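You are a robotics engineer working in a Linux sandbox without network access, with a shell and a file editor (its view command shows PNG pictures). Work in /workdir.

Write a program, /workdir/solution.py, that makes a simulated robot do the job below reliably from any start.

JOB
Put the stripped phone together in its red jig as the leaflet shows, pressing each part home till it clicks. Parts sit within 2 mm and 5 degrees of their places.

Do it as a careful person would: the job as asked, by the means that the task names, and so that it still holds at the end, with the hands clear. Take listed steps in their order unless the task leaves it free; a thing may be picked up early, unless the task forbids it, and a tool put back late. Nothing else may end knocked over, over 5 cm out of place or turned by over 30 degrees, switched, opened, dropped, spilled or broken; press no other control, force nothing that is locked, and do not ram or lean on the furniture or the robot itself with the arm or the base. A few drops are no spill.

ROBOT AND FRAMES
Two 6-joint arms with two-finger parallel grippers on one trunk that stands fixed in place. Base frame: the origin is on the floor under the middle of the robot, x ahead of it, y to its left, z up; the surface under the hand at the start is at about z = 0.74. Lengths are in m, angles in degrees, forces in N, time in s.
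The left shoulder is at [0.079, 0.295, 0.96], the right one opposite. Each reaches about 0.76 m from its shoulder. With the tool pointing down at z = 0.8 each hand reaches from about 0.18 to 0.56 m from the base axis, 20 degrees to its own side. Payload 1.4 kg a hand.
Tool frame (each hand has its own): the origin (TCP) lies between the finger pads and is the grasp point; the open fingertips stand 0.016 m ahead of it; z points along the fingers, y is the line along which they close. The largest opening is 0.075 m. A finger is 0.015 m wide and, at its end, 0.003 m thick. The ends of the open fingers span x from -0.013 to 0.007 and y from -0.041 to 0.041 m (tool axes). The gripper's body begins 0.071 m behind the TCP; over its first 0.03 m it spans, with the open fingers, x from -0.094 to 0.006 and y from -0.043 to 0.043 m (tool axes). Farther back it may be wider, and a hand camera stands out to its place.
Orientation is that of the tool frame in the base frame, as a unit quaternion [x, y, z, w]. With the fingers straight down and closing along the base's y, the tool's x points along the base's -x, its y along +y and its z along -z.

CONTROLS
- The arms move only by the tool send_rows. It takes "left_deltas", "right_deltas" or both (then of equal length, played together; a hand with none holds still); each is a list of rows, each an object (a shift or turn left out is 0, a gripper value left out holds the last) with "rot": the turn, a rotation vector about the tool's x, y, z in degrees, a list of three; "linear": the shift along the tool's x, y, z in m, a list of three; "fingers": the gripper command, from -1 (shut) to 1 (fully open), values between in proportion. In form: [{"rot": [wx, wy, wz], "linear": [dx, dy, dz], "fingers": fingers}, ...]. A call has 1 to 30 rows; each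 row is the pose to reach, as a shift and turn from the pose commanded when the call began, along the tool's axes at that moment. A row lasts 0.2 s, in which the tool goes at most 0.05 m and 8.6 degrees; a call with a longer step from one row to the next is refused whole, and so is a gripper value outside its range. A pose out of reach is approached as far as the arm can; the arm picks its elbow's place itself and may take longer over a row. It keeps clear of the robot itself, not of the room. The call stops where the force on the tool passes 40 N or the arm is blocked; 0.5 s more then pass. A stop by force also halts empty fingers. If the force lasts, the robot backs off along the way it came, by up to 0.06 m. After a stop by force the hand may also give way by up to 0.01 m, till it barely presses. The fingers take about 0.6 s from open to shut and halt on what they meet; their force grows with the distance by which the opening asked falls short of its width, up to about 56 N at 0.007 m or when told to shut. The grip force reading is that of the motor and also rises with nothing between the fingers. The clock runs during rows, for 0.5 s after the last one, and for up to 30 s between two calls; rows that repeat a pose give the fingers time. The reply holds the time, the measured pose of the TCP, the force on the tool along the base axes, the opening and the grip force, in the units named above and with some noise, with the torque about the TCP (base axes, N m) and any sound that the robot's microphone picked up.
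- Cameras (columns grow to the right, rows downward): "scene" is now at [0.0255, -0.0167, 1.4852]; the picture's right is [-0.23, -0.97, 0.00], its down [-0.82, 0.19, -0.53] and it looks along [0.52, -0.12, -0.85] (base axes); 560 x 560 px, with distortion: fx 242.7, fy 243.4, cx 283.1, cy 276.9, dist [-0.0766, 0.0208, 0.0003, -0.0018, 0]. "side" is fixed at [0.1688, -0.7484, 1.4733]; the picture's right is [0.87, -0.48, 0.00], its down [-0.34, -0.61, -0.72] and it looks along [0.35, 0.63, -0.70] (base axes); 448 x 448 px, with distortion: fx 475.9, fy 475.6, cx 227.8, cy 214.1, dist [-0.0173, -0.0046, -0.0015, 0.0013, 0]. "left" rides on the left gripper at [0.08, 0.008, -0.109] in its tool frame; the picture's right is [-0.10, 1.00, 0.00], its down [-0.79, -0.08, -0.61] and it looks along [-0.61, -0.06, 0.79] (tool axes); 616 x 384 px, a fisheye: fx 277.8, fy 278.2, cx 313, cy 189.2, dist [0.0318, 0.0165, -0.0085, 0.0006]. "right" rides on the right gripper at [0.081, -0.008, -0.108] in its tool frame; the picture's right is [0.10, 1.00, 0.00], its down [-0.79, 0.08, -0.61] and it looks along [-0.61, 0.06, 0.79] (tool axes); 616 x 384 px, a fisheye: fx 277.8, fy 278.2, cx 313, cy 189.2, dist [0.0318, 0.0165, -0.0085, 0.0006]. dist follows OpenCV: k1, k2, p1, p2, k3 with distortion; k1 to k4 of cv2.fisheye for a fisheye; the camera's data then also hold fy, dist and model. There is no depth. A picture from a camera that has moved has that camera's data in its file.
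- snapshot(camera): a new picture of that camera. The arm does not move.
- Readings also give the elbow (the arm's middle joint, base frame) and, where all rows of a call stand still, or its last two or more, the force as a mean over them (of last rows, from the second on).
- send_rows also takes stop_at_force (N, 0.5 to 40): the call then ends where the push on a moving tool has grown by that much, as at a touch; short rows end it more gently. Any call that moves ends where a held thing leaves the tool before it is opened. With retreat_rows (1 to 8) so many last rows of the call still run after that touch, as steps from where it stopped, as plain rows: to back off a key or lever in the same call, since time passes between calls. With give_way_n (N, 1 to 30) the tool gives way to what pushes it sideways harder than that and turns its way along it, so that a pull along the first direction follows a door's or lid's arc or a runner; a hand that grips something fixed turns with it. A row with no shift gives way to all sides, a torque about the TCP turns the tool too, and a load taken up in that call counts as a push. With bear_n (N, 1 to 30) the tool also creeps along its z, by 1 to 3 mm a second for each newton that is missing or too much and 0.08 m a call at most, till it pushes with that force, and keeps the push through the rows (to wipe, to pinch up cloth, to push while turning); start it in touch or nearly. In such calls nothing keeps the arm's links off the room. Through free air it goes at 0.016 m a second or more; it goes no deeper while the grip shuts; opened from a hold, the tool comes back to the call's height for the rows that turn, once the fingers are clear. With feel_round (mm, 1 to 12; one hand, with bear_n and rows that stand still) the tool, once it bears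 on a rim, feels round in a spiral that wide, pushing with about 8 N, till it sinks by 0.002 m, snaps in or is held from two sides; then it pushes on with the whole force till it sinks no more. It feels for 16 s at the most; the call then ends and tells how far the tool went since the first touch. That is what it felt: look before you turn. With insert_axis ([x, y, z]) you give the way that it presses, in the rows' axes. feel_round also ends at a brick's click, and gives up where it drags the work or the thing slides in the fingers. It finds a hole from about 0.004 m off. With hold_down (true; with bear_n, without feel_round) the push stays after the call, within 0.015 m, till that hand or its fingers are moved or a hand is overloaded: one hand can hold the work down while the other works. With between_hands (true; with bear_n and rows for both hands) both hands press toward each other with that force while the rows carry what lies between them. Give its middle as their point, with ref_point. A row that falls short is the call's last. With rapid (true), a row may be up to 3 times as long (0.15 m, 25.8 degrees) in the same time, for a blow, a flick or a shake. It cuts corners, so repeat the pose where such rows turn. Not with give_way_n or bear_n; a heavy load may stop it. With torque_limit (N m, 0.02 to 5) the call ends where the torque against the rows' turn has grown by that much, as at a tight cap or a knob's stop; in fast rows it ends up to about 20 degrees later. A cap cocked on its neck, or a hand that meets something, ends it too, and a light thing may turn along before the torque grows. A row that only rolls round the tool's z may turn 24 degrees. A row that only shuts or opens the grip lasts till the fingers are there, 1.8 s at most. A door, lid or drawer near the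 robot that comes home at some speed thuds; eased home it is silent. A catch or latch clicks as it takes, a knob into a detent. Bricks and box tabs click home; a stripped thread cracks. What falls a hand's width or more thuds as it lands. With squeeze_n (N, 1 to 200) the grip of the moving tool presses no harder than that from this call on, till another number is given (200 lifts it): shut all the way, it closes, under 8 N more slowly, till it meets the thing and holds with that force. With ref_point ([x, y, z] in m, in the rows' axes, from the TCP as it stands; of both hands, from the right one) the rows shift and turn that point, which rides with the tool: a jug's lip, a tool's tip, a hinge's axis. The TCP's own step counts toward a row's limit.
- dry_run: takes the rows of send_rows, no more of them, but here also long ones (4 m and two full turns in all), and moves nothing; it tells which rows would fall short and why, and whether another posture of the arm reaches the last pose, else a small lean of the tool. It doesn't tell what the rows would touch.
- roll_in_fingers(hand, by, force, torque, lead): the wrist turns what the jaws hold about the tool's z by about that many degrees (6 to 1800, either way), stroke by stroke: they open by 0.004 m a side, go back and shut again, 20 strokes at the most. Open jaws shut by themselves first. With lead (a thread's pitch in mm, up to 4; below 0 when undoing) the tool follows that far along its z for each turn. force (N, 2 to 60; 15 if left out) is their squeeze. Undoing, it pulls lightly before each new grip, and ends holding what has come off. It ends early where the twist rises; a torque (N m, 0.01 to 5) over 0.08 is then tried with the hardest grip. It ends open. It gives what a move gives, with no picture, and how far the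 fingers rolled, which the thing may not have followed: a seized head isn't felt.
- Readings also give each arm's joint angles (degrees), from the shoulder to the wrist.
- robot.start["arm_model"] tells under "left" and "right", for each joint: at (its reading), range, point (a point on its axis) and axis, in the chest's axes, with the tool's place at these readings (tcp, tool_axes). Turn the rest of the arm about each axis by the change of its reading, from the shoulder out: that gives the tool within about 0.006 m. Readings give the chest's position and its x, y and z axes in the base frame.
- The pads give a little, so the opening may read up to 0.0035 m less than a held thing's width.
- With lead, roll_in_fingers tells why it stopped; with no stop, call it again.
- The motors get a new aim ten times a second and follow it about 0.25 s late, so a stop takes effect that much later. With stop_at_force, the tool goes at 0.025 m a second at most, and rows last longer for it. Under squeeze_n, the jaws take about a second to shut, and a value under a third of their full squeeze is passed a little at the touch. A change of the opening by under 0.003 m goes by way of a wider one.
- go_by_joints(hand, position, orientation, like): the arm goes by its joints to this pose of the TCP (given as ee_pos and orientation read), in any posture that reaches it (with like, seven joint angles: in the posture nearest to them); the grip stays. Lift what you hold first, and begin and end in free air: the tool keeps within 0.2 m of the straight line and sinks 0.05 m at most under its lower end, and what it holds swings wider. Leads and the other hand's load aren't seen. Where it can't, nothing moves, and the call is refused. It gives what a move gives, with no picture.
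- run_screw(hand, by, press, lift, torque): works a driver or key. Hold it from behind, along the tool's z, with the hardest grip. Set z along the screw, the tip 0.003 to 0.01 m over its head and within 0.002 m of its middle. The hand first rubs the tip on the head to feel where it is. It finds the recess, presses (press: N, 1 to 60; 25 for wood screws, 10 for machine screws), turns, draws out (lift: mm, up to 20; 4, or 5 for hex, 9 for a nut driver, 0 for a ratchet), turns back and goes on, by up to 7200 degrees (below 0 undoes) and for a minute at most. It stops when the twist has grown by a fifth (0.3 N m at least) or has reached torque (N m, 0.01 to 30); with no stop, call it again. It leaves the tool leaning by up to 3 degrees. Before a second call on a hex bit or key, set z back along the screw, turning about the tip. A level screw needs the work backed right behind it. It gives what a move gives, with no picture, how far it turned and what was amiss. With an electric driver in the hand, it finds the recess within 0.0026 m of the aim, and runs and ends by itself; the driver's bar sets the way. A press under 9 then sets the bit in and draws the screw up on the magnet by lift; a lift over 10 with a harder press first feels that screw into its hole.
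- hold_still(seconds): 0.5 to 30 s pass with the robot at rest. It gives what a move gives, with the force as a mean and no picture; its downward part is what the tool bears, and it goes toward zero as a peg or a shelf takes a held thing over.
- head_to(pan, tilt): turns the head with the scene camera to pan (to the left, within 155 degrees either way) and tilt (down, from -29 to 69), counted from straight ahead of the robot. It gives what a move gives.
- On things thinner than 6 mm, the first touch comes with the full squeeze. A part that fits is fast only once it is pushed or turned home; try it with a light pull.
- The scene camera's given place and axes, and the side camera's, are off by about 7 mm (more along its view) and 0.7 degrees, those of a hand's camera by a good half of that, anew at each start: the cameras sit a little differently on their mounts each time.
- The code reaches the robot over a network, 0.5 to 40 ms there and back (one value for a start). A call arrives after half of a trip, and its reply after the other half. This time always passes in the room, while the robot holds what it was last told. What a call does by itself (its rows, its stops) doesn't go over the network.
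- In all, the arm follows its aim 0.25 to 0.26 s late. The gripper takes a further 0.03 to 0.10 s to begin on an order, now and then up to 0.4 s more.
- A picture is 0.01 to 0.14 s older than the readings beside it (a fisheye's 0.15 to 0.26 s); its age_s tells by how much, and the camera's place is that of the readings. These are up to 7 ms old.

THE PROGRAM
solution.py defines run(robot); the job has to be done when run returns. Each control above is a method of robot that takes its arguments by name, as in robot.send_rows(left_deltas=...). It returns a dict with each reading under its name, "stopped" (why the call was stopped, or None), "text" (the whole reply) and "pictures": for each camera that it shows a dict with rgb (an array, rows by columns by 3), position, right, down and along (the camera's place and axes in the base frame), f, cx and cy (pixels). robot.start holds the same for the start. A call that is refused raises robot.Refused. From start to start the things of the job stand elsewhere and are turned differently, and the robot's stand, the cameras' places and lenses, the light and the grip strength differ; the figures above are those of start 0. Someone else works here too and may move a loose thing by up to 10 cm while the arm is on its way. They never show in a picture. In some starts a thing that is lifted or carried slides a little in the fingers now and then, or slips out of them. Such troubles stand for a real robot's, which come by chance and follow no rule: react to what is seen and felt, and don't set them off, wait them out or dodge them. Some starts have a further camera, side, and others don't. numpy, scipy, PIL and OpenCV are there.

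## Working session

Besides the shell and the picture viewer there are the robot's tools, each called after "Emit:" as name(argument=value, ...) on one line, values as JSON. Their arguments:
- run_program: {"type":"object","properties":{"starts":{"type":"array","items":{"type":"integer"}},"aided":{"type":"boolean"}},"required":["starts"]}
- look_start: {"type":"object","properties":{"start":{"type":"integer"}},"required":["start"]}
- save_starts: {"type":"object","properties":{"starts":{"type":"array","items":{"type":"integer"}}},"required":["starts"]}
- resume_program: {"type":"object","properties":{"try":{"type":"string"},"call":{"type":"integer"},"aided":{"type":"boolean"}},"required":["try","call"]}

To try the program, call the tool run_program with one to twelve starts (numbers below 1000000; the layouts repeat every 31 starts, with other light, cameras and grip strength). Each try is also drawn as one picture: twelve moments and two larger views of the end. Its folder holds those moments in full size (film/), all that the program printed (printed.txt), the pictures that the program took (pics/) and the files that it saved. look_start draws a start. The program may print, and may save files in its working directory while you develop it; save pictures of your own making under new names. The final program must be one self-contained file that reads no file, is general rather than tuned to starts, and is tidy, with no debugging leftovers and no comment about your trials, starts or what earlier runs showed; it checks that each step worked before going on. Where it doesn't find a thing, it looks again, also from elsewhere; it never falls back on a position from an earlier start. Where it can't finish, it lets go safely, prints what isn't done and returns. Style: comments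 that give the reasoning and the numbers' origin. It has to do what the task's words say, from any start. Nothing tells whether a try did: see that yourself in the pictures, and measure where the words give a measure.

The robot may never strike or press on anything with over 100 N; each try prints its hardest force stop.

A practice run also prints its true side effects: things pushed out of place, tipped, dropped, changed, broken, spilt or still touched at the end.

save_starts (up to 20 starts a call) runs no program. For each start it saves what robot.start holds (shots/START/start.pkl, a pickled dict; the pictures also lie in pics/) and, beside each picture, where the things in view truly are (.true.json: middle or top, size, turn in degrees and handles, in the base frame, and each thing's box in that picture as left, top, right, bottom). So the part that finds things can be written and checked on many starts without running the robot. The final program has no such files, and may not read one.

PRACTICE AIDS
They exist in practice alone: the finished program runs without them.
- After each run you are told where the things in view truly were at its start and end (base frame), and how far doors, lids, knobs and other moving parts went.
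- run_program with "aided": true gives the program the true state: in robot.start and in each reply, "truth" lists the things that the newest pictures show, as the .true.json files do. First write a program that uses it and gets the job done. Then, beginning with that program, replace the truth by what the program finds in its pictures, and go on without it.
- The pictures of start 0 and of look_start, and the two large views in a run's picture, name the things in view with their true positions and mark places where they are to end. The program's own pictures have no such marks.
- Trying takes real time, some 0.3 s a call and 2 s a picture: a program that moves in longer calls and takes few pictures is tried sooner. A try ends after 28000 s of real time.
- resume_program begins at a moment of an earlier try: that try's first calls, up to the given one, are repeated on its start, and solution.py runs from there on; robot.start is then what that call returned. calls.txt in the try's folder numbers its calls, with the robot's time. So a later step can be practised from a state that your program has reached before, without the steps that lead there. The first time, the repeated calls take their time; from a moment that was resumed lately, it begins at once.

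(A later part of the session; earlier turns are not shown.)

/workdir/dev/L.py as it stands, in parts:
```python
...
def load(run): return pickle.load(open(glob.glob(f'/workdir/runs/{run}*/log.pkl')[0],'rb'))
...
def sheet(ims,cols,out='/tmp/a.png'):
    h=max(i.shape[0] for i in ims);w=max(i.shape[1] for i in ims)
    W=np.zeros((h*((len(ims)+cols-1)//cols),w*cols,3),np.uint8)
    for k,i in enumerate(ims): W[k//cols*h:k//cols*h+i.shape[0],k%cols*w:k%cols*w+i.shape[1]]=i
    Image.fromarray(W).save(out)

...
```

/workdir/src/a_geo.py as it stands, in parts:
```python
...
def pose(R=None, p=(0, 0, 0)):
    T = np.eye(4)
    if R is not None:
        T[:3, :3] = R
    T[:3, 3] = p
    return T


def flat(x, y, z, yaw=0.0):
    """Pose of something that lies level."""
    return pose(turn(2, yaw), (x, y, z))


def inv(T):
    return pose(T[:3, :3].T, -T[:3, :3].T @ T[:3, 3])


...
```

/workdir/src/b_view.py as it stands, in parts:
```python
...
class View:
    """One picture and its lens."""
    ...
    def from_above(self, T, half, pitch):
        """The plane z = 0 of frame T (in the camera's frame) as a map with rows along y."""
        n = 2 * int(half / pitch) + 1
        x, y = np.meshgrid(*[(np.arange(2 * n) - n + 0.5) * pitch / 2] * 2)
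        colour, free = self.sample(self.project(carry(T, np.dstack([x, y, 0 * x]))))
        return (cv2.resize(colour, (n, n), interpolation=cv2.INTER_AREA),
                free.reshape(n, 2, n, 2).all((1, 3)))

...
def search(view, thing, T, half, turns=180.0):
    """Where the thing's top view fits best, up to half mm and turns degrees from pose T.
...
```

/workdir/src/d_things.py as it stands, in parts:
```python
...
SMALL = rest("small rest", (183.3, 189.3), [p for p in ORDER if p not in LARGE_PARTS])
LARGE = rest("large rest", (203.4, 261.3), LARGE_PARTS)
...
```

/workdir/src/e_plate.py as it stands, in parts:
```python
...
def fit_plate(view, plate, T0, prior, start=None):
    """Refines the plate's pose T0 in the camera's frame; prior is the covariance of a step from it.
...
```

View /tmp/a.png

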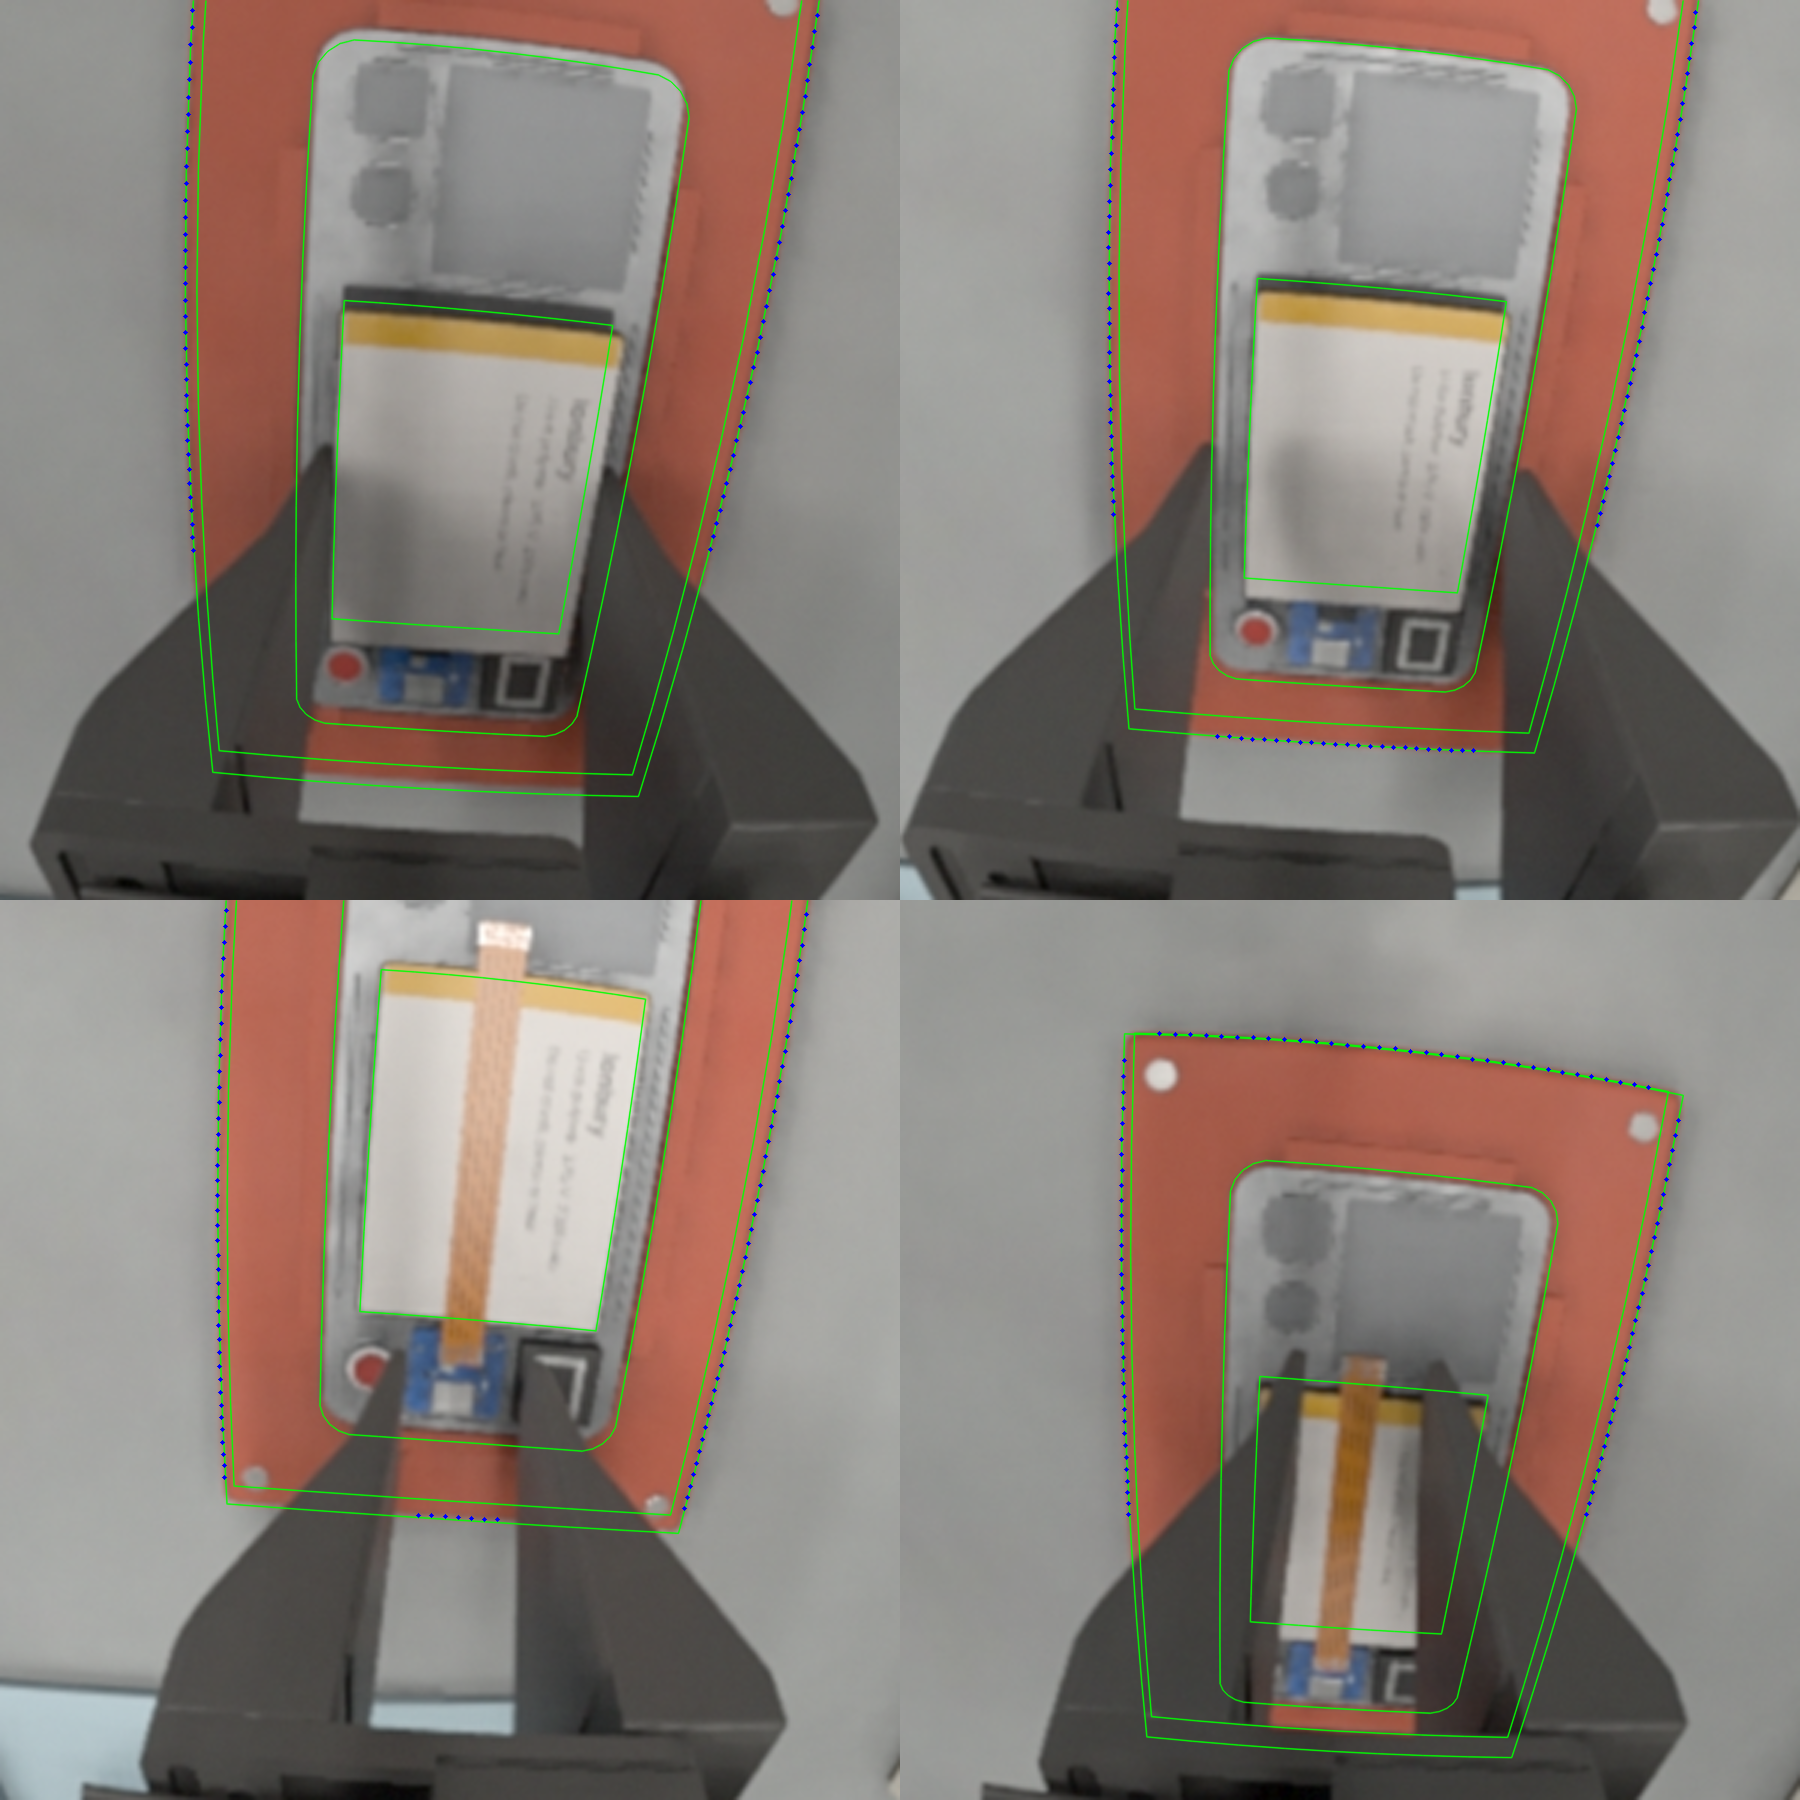

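```bash
cd /workdir; cat dev/reach.py dev/lay.py; python3 dev/lay.py | head -40; cat > /tmp/y.py <<'E'
exec(open('/workdir/dev/L.py').read())
out=pickle.load(open('/tmp/o.pkl','rb')); L=load('016_start7'); ims=[]
for i,rgb,free,k,cam,J,ic,op in out:
    if i in (249,264,272,309,322,345):
        im=(255*(rgb.clip(0,255)/255)**.6).astype(np.uint8); im=cv2.resize(im,None,fx=1.5,fy=1.5,interpolation=cv2.INTER_CUBIC)
        cs,_=cv2.findContours(cv2.resize((free>0.5).astype(np.uint8),None,fx=1.5,fy=1.5,interpolation=cv2.INTER_NEAREST),cv2.RETR_LIST,cv2.CHAIN_APPROX_NONE)
        cv2.drawContours(im,cs,-1,(0,255,0),1); ims.append(im)
sheet(ims,2)
E
rm /tmp/a.png; python3 /tmp/y.py
```

```text
exec(open('/workdir/dev/L.py').read())
sys.path.insert(0,'dev'); import lay
def best(hand,part,across,Ts):
    out=[]
    for g in grips(part,across):
        m=min(leeway(inverse(hand,g.at(T,h))) for T in Ts for h in (0,25))
        out.append((min(m,10)-abs(g.lean)*.15-abs(g.along)*.1,m,g))
    return max(out,key=lambda o:o[0])[1:]
for s in range(31):
    L,_=lay.layout(s)
    if L['jig'] is None or L['large'] is None: print(s,'?',L); continue
    S=flat(*L['small'][0]*1e3,740,L['small'][1]); G=flat(*L['large'][0]*1e3,740,L['large'][1]); J=flat(*L['jig']*1e3,740,-90)
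    r=[]
    for p in ORDER:
        if p in LARGE_PARTS:
            a=best('right',p,p.across,[G@p.slot]); b=best('right',p,p.across,[J@p.seat]); c=best('right',p,p.across,[J@p.seat,G@p.slot])
            r.append('%s %d/%d/%d'%(p.name[:3],a[0],b[0],c[0]))
        else:
            a=best('left',p,'xy',[S@p.slot]); b=best('right',p,p.across,[J@p.seat])
            if min(a[0],b[0])<8 or max(abs(a[1].lean),abs(b[1].lean))>24: r.append('%s L%d(%d) R%d(%d)'%(p.name[:7],a[0],a[1].lean,b[0],b[1].lean))
    print(s,J[:2,3],S[:2,3].round(),L['small'][1],G[:2,3].round(),L['large'][1],' | '.join(r))
import json,glob,numpy as np,sys
sys.path.insert(0,'dev')
from kin import *
SM={'main camera':(0,-62),'macro camera':(62,-62),'vibration motor':(-62,-62),'green main board':(-62,-8),'twin lens bezel':(0,-8),'blue charging board':(62,-8),'black loudspeaker':(-62,56),'black board cover':(0,54),'copper shield':(62,56),'small parts rest':(0,0)}
LG={'white phone battery':(-52,-92),'orange flex strip':(54,-92),'silver inner frame':(0,-4),'grey back panel':(0,92),'large parts rest':(0,0)}
def layout(s):
    T={}
    for f in glob.glob(f'shots/{s}/pics/*.true.json'):
        for t in json.load(open(f))['things']: T[t['name']]=t
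    out={}
    for nm,D in (('small',SM),('large',LG)):
        c=[np.array(T[k]['centre'][:2])-rz(T[k]['yaw'])[:2,:2]@np.array(D[k])*1e-3 for k in D if k in T]
        y=[T[k]['yaw'] for k in D if k in T]
        out[nm]=(np.mean(c,0),np.median(y)) if c else None
    out['jig']=np.array(T['bare chassis']['centre'][:2]) if 'bare chassis' in T else None
    return out,T
if __name__=='__main__':
    for s in range(31):
        L,T=layout(s)
        f=lambda c,y,p:c+rz(y)[:2,:2]@np.array(p)*1e-3
        r=lambda h,p:np.linalg.norm(p-BASE[h][:2])
        sm=[f(*L['small'],p) for p in SM.values()]
        print(s,'jig',L['jig'],'small',np.round(L['small'][0],3),L['small'][1],'maxL %.3f'%max(r('left',p) for p in sm),'minR %.3f'%min(r('right',p) for p in sm),'large',*( (np.round(L['large'][0],3),L['large'][1],[round(r('right',f(*L['large'],p)),3) for p in list(LG.values())[:4]]) if L['large'] else ()))
0 jig [ 0.478 -0.14 ] small [0.499 0.113] -92.0 maxL 0.553 minR 0.515 large [ 0.521 -0.411] -83.0 [np.float64(0.37), np.float64(0.415), np.float64(0.47), np.float64(0.561)]
1 jig [ 0.478 -0.09 ] small [0.43  0.172] -111.0 maxL 0.454 minR 0.524 large [ 0.472 -0.315] -102.0 [np.float64(0.337), np.float64(0.315), np.float64(0.408), np.float64(0.503)]
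2 jig None small [0.542 0.084] -57.0 maxL 0.611 minR 0.552 large [ 0.501 -0.482] -111.0 [np.float64(0.387), np.float64(0.39), np.float64(0.473), np.float64(0.569)]
3 jig [ 0.478 -0.09 ] small [0.517 0.194] -120.0 maxL 0.542 minR 0.601 large [ 0.517 -0.346] -100.0 [np.float64(0.376), np.float64(0.366), np.float64(0.455), np.float64(0.551)]
4 jig [ 0.478 -0.14 ] small [0.46  0.102] -60.0 maxL 0.529 minR 0.493 large [ 0.412 -0.392] -81.0 [np.float64(0.259), np.float64(0.313), np.float64(0.36), np.float64(0.45)]
5 jig None small [0.531 0.186] -126.0 maxL 0.561 minR 0.609 large [ 0.473 -0.362] -77.0 [np.float64(0.313), np.float64(0.362), np.float64(0.414), np.float64(0.505)]
6 jig [ 0.478 -0.09 ] small [0.53  0.151] -77.0 maxL 0.573 minR 0.567 large [ 0.506 -0.336] -98.0 [np.float64(0.363), np.float64(0.356), np.float64(0.444), np.float64(0.539)]
7 jig [ 0.528 -0.14 ] small [0.526 0.135] -94.0 maxL 0.567 minR 0.550 large [ 0.466 -0.402] -85.0 [np.float64(0.315), np.float64(0.359), np.float64(0.415), np.float64(0.507)]
8 jig [ 0.478 -0.14 ] small [0.513 0.112] -89.0 maxL 0.568 minR 0.525 large [ 0.483 -0.39 ] -64.0 [np.float64(0.328), np.float64(0.406), np.float64(0.429), np.float64(0.508)]
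9 jig [ 0.478 -0.24 ] small [ 0.493 -0.013] -79.0 maxL 0.618 minR 0.439 large [ 0.485 -0.495] -114.0 [np.float64(0.379), np.float64(0.38), np.float64(0.464), np.float64(0.56)]
10 jig [ 0.478 -0.14 ] small [0.429 0.089] -94.0 maxL 0.504 minR 0.449 large [ 0.468 -0.392] -77.0 [np.float64(0.313), np.float64(0.37), np.float64(0.415), np.float64(0.503)]
11 jig [ 0.478 -0.14 ] small [0.459 0.148] -108.0 maxL 0.489 minR 0.519 large [ 0.485 -0.388] -92.0 [np.float64(0.336), np.float64(0.359), np.float64(0.43), np.float64(0.525)]
12 jig [ 0.478 -0.14 ] small [0.519 0.09 ] -119.0 maxL 0.568 minR 0.523 large [ 0.525 -0.422] -123.0 [np.float64(0.417), np.float64(0.377), np.float64(0.477), np.float64(0.569)]
13 jig None small [0.468 0.174] -55.0 maxL 0.511 minR 0.552 large [ 0.495 -0.355] -68.0 [np.float64(0.333), np.float64(0.395), np.float64(0.435), np.float64(0.521)]
14 jig [ 0.578 -0.14 ] small [0.505 0.07 ] -74.0 maxL 0.585 minR 0.498 large [ 0.578 -0.396] -116.0 [np.float64(0.458), np.float64(0.424), np.float64(0.523), np.float64(0.616)]
15 jig [ 0.478 -0.19 ] small [0.503 0.061] -124.0 maxL 0.568 minR 0.497 large [ 0.533 -0.462] -64.0 [np.float64(0.399), np.float64(0.484), np.float64(0.497), np.float64(0.569)]
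16 jig [ 0.478 -0.04 ] small [0.519 0.207] -96.0 maxL 0.533 minR 0.597 large [ 0.48 -0.3 ] -63.0 [np.float64(0.314), np.float64(0.373), np.float64(0.416), np.float64(0.503)]
17 jig [ 0.578 -0.14 ] small [0.517 0.07 ] -69.0 maxL 0.595 minR 0.512 large [ 0.557 -0.377] -112.0 [np.float64(0.432), np.float64(0.403), np.float64(0.499), np.float64(0.593)]
18 jig None small [0.438 0.155] -103.0 maxL 0.473 minR 0.509 large [ 0.557 -0.341] -85.0 [np.float64(0.401), np.float64(0.423), np.float64(0.495), np.float64(0.59)]
19 jig [ 0.478 -0.14 ] small [0.454 0.098] -59.0 maxL 0.525 minR 0.487 large [ 0.555 -0.38 ] -81.0 [np.float64(0.398), np.float64(0.438), np.float64(0.498), np.float64(0.59)]
20 jig [ 0.528 -0.14 ] small [0.496 0.133] -112.0 maxL 0.528 minR 0.534 large [ 0.605 -0.35 ] -88.0 [np.float64(0.451), np.float64(0.468), np.float64(0.544), np.float64(0.639)]
21 jig None small [0.467 0.185] -88.0 maxL 0.497 minR 0.545 large [ 0.497 -0.367] -77.0 [np.float64(0.338), np.float64(0.386), np.float64(0.439), np.float64(0.529)]
22 jig [ 0.478 -0.14 ] small [0.498 0.105] -86.0 maxL 0.559 minR 0.510 large [ 0.51  -0.375] -105.0 [np.float64(0.375), np.float64(0.363), np.float64(0.453), np.float64(0.548)]
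23 jig [ 0.478 -0.14 ] small [0.472 0.149] -125.0 maxL 0.511 minR 0.542 large [ 0.418 -0.395] -79.0 [np.float64(0.265), np.float64(0.323), np.float64(0.367), np.float64(0.455)]
24 jig [ 0.478 -0.19 ] small [0.433 0.093] -78.0 maxL 0.509 minR 0.456 large [ 0.473 -0.448] -93.0 [np.float64(0.337), np.float64(0.374), np.float64(0.435), np.float64(0.528)]
25 jig None small [0.519 0.086] -60.0 maxL 0.589 minR 0.530 large [ 0.665 -0.401] -99.0 [np.float64(0.524), np.float64(0.525), np.float64(0.609), np.float64(0.705)]
26 jig [ 0.528 -0.09 ] small [0.501 0.141] -82.0 maxL 0.548 minR 0.537 large [ 0.483 -0.372] -111.0 [np.float64(0.356), np.float64(0.33), np.float64(0.425), np.float64(0.519)]
27 jig [ 0.478 -0.19 ] small [0.532 0.068] -103.0 maxL 0.597 minR 0.511 large [ 0.493 -0.422] -107.0 [np.float64(0.363), np.float64(0.36), np.float64(0.446), np.float64(0.542)]
28 jig [ 0.478 -0.14 ] small [0.414 0.135] -83.0 maxL 0.471 minR 0.473 large [ 0.515 -0.428] -67.0 [np.float64(0.369), np.float64(0.446), np.float64(0.469), np.float64(0.547)]
29 jig [ 0.478 -0.14 ] small [0.44  0.109] -112.0 maxL 0.489 minR 0.480 large [ 0.427 -0.358] -91.0 [np.float64(0.276), np.float64(0.296), np.float64(0.368), np.float64(0.463)]
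30 jig [ 0.478 -0.14 ] small [0.579 0.125] -110.0 maxL 0.608 minR 0.586 large [ 0.437 -0.422] -64.0 [np.float64(0.295), np.float64(0.381), np.float64(0.393), np.float64(0.466)]
```

View /tmp/a.png

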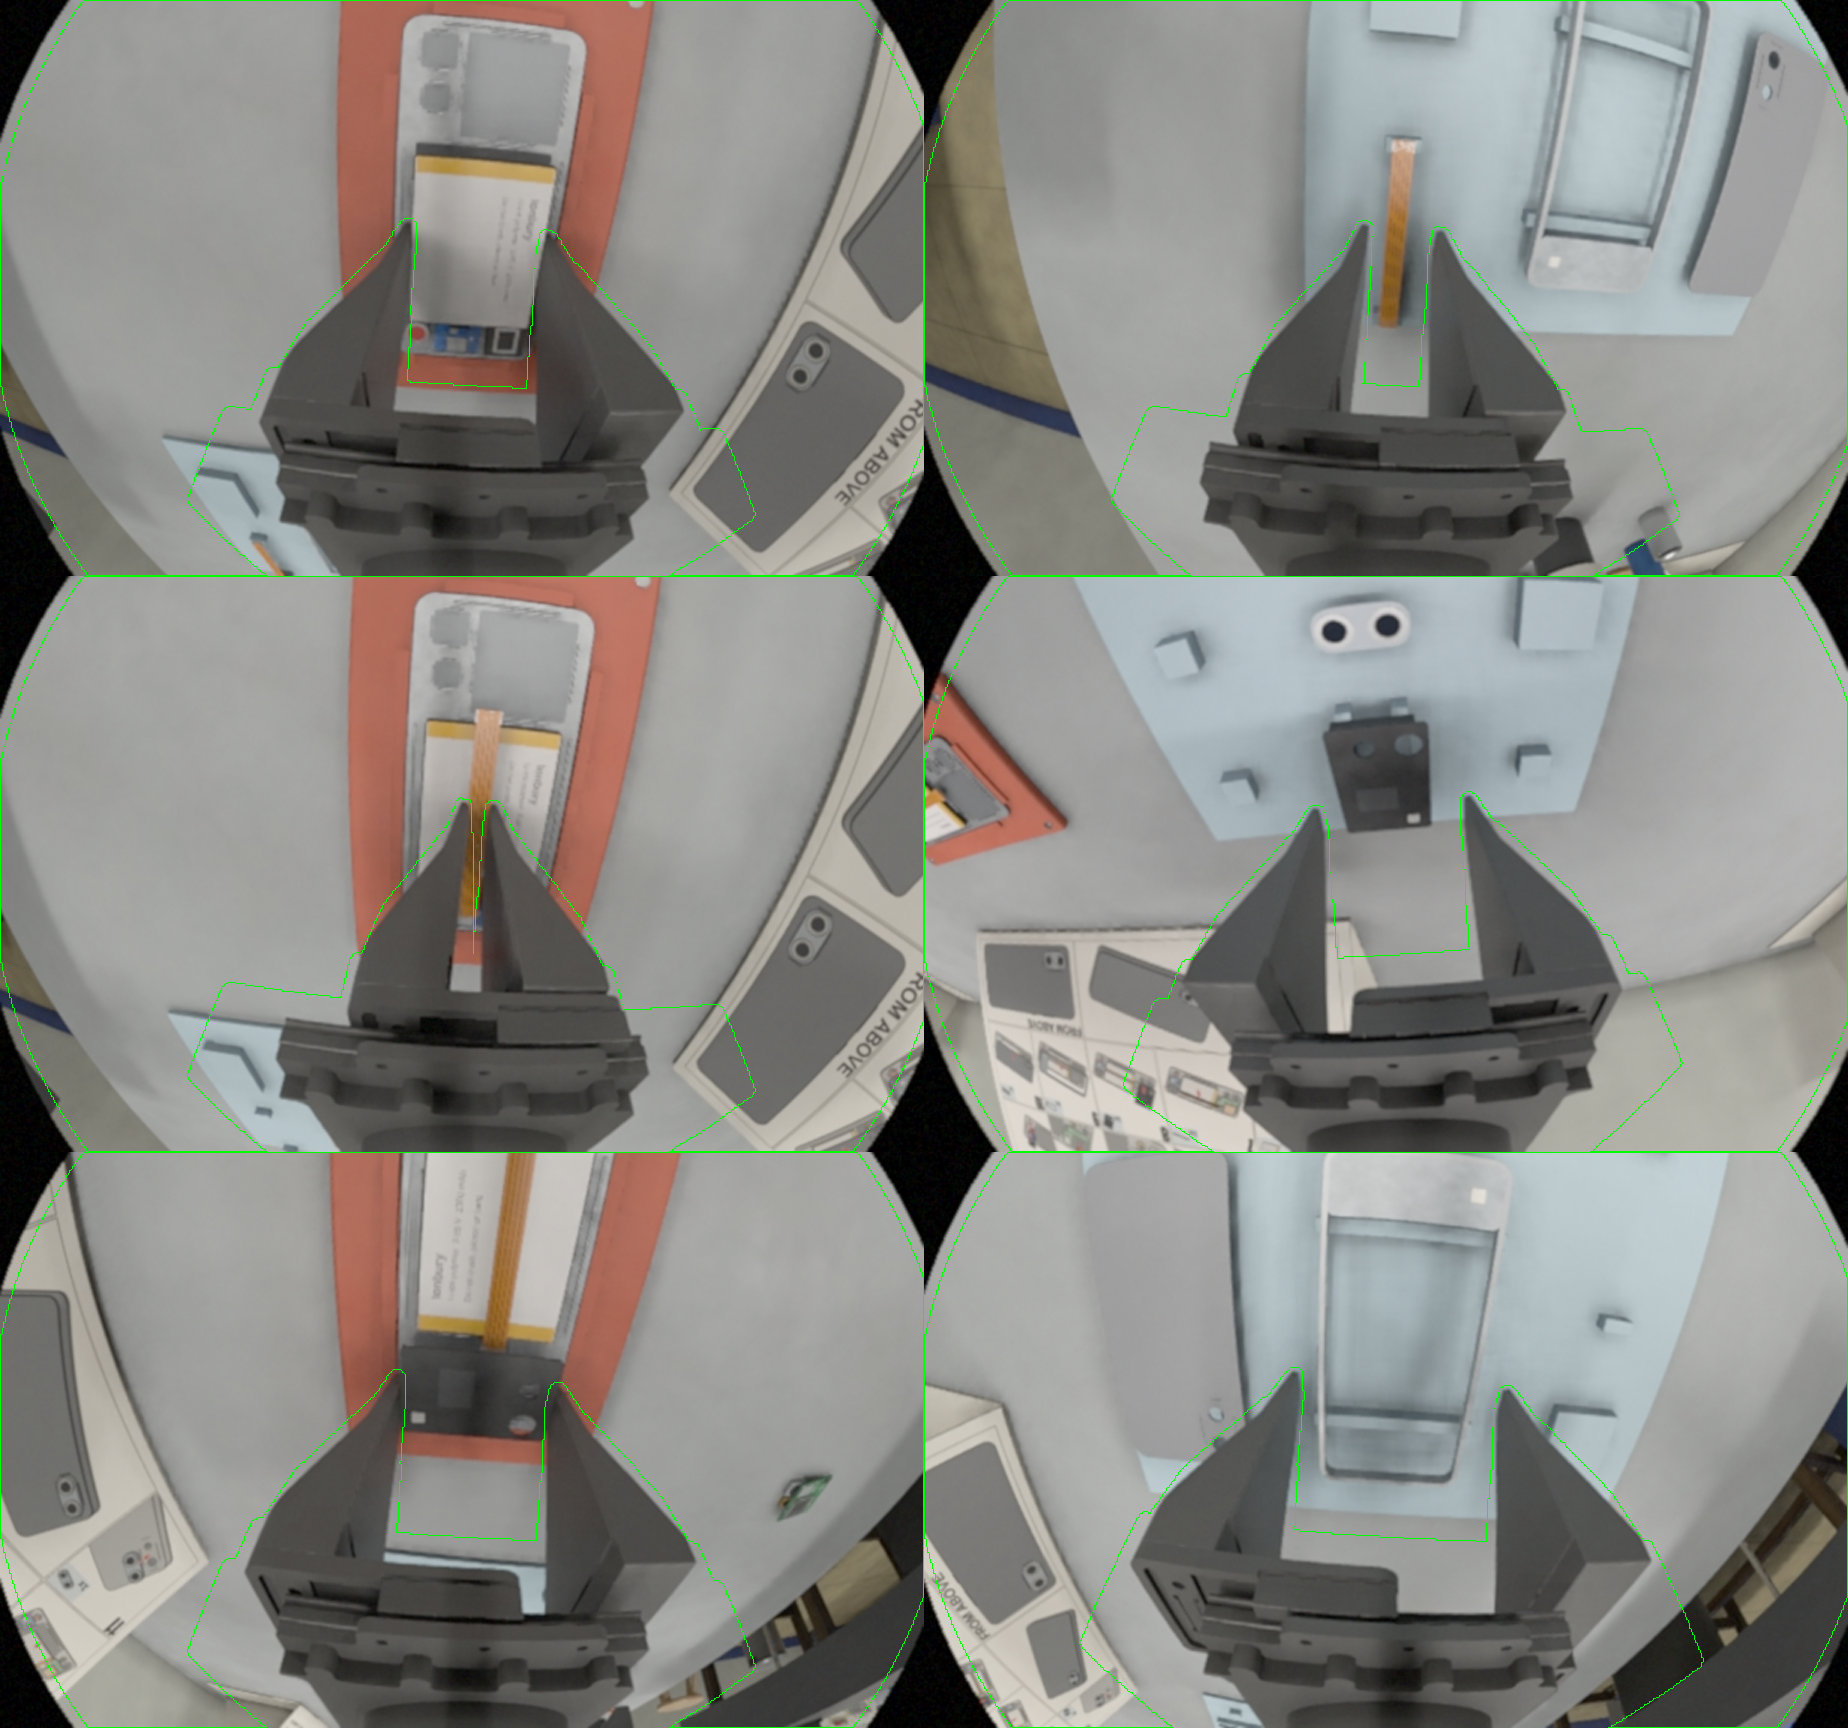

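```bash
cd /workdir; cat > /tmp/y.py <<'E'
exec(open('/workdir/dev/L.py').read())
L=load('016_start7')
for i in (254,277,380):
    r=L[i][1]; print({k:v for k,v in r.items() if k in('heard','stopped','sound','sounds')}, list(r.keys()))
print(L[380][1]['text'][-700:])
out=pickle.load(open('/tmp/o.pkl','rb')); ims=[]
for i,rgb,free,k,cam,J,ic,op in out:
    if i in (309,345,264):
        h='left' if i==309 else 'right'
        v=View(L[i][1]['pictures'][h]); pl=SMALL if i==309 else LARGE
        t=[t for t in L[i][1]['truth'] if 'rest' in t['name']]; print(t)
        T,sc=search(v,pl,inv(cam)@flat(*(cam[:2,3]),740),200); print(sc)
        f=fit_plate(v,pl,T,np.diag([5,5,3,1,1,2.])**2)
        c,fr=v.from_above(f[0]@pose(p=(0,0,13)),140,0.4)
        im=(255*(c.clip(0,255)/255)**.8).astype(np.uint8).copy()
        for g in range(-120,121,20):
            p=int(350+g/.4); im[p,::4]=(255,0,0); im[::4,p]=(255,0,0)
        ims.append(im)
sheet(ims,3)
E
rm /tmp/a.png; python3 /tmp/y.py
```

```text
{'stopped': None, 'heard': 'snap'} ['stopped', 'text', 'clock', 'left_ee_pos', 'left_orientation', 'left_force', 'left_moment', 'left_grip_width', 'left_grasp_force', 'left_joint angles', 'left_elbow', 'right_ee_pos', 'right_orientation', 'right_force', 'right_moment', 'right_grip_width', 'right_grasp_force', 'right_joint angles', 'right_elbow', "right joints allow a turn about the tool's z of", 'chest position', 'chest axes', 'head pan, tilt', 'heard', 'truth', 'pictures']
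{'stopped': None, 'heard': 'snap, snap'} ['stopped', 'text', 'clock', 'left_ee_pos', 'left_orientation', 'left_force', 'left_moment', 'left_grip_width', 'left_grasp_force', 'left_joint angles', 'left_elbow', 'right_ee_pos', 'right_orientation', 'right_force', 'right_moment', 'right_grip_width', 'right_grasp_force', 'right_joint angles', 'right_elbow', "right joints allow a turn about the tool's z of", 'chest position', 'chest axes', 'head pan, tilt', 'heard', 'truth', 'pictures']
{'stopped': 'stopped in row 25 (right hand): the force on the tool passed its limit at 50 N (the readings are from after the stop); the commanded pose is now the measured one'} ['stopped', 'text', 'clock', 'left_ee_pos', 'left_orientation', 'left_force', 'left_moment', 'left_grip_width', 'left_grasp_force', 'left_joint angles', 'left_elbow', 'right_ee_pos', 'right_orientation', 'right_force', 'right_moment', 'right_grip_width', 'right_grasp_force', 'right_joint angles', 'right_elbow', "right joints allow a turn about the tool's z of", 'chest position', 'chest axes', 'head pan, tilt', 'stops so far', 'stopped in row 25 (right hand)', 'truth', 'pictures']
pos: [0.4148, -0.1908, 0.7777]
right_orientation: [-0.641, 0.732, 0.07, -0.221]
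right_force: [0.1, 1.3, 0.9]
right_moment: [0.2, -0.27, 0.1]
right_grip_width: 0.0017
right_grasp_force: 15.6
right_joint angles: [23.1, 65.7, 0.0, 58.2, 82.9, 90.2, -59.3]
right_elbow: [0.3002, -0.1973, 1.0682]
right joints allow a turn about the tool's z of: [180.0, -50.0]
chest position: [0.0, 0.0001, 0.9599]
chest axes: [[1.0, 0.0001, 0.0001], [-0.0001, 1.0, 0.0], [-0.0001, 0.0, 1.0]]
head pan, tilt: [-15.7, 56.6]
stops so far: 1, the hardest at 50 N
stopped in row 25 (right hand): the force on the tool passed its limit at 50 N (the readings are from after the stop); the commanded pose is now the measured one
[{'name': 'large parts rest', 'centre': [0.466, -0.402, 0.746], 'size': [0.204, 0.262, 0.013], 'yaw': -85.0, 'tilt': 0, 'foot_top_z': [0.74, 0.753]}, {'name': 'small parts rest', 'centre': [0.526, 0.135, 0.746], 'size': [0.184, 0.19, 0.013], 'yaw': -94.0, 'tilt': 0, 'foot_top_z': [0.74, 0.753]}]
0.5697290440886869
[{'name': 'small parts rest', 'centre': [0.526, 0.135, 0.746], 'size': [0.184, 0.19, 0.013], 'yaw': -94.0, 'tilt': 0, 'foot_top_z': [0.74, 0.753]}, {'name': 'large parts rest', 'centre': [0.466, -0.402, 0.746], 'size': [0.204, 0.262, 0.013], 'yaw': -85.0, 'tilt': 0, 'foot_top_z': [0.74, 0.753]}]
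0.4851771548319651
[{'name': 'large parts rest', 'centre': [0.466, -0.402, 0.746], 'size': [0.204, 0.262, 0.013], 'yaw': -85.0, 'tilt': 0, 'foot_top_z': [0.74, 0.753]}, {'name': 'small parts rest', 'centre': [0.526, 0.135, 0.746], 'size': [0.184, 0.19, 0.013], 'yaw': -94.0, 'tilt': 0, 'foot_top_z': [0.74, 0.753]}]
0.4532986504748175Traceback (most recent call last):
  File "/tmp/y.py", line 14, in <module>
    c,fr=v.from_above(f[0]@pose(p=(0,0,13)),140,0.4)
                      ~^^^
TypeError: 'NoneType' object is not subscriptable
```

View /tmp/a.png

```text
The path /tmp/a.png does not exist. Please provide a valid path.
```

```bash
cd /workdir; cat > /tmp/y.py <<'E'
exec(open('/workdir/dev/L.py').read())
L=load('016_start7')
out=pickle.load(open('/tmp/o.pkl','rb')); ims=[]
for i,rgb,free,k,cam,J,ic,op in out:
    if i in (309,345,264):
        h='left' if i==309 else 'right'
        v=View(L[i][1]['pictures'][h]); v.free=free; pl=SMALL if i==309 else LARGE
        t=[t for t in L[i][1]['truth'] if t['name']==pl.name.replace(' ',' parts ')][0]
        T=inv(cam)@flat(*(np.array(t['centre'][:2])*1e3),740,t['yaw'])
        f=max(filter(None,[fit_plate(v,pl,T,np.diag([15,15,3,1,1,3.])**2,T@flat(x,y,0)) for x in(-16,0,16) for y in(-16,0,16)]),key=lambda f:f[2])
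        c,fr=v.from_above(f[0]@pose(p=(0,0,13)),140,0.45)
        im=(255*(c.clip(0,255)/255)**1.2).astype(np.uint8).copy()
        for g in range(-120,121,20):
            p=int(311+g/.45); im[p,::4]=(255,0,0); im[::4,p]=(255,0,0)
        ims.append(im)
sheet(ims,3)
E
python3 /tmp/y.py
```

```text
(no output)
```

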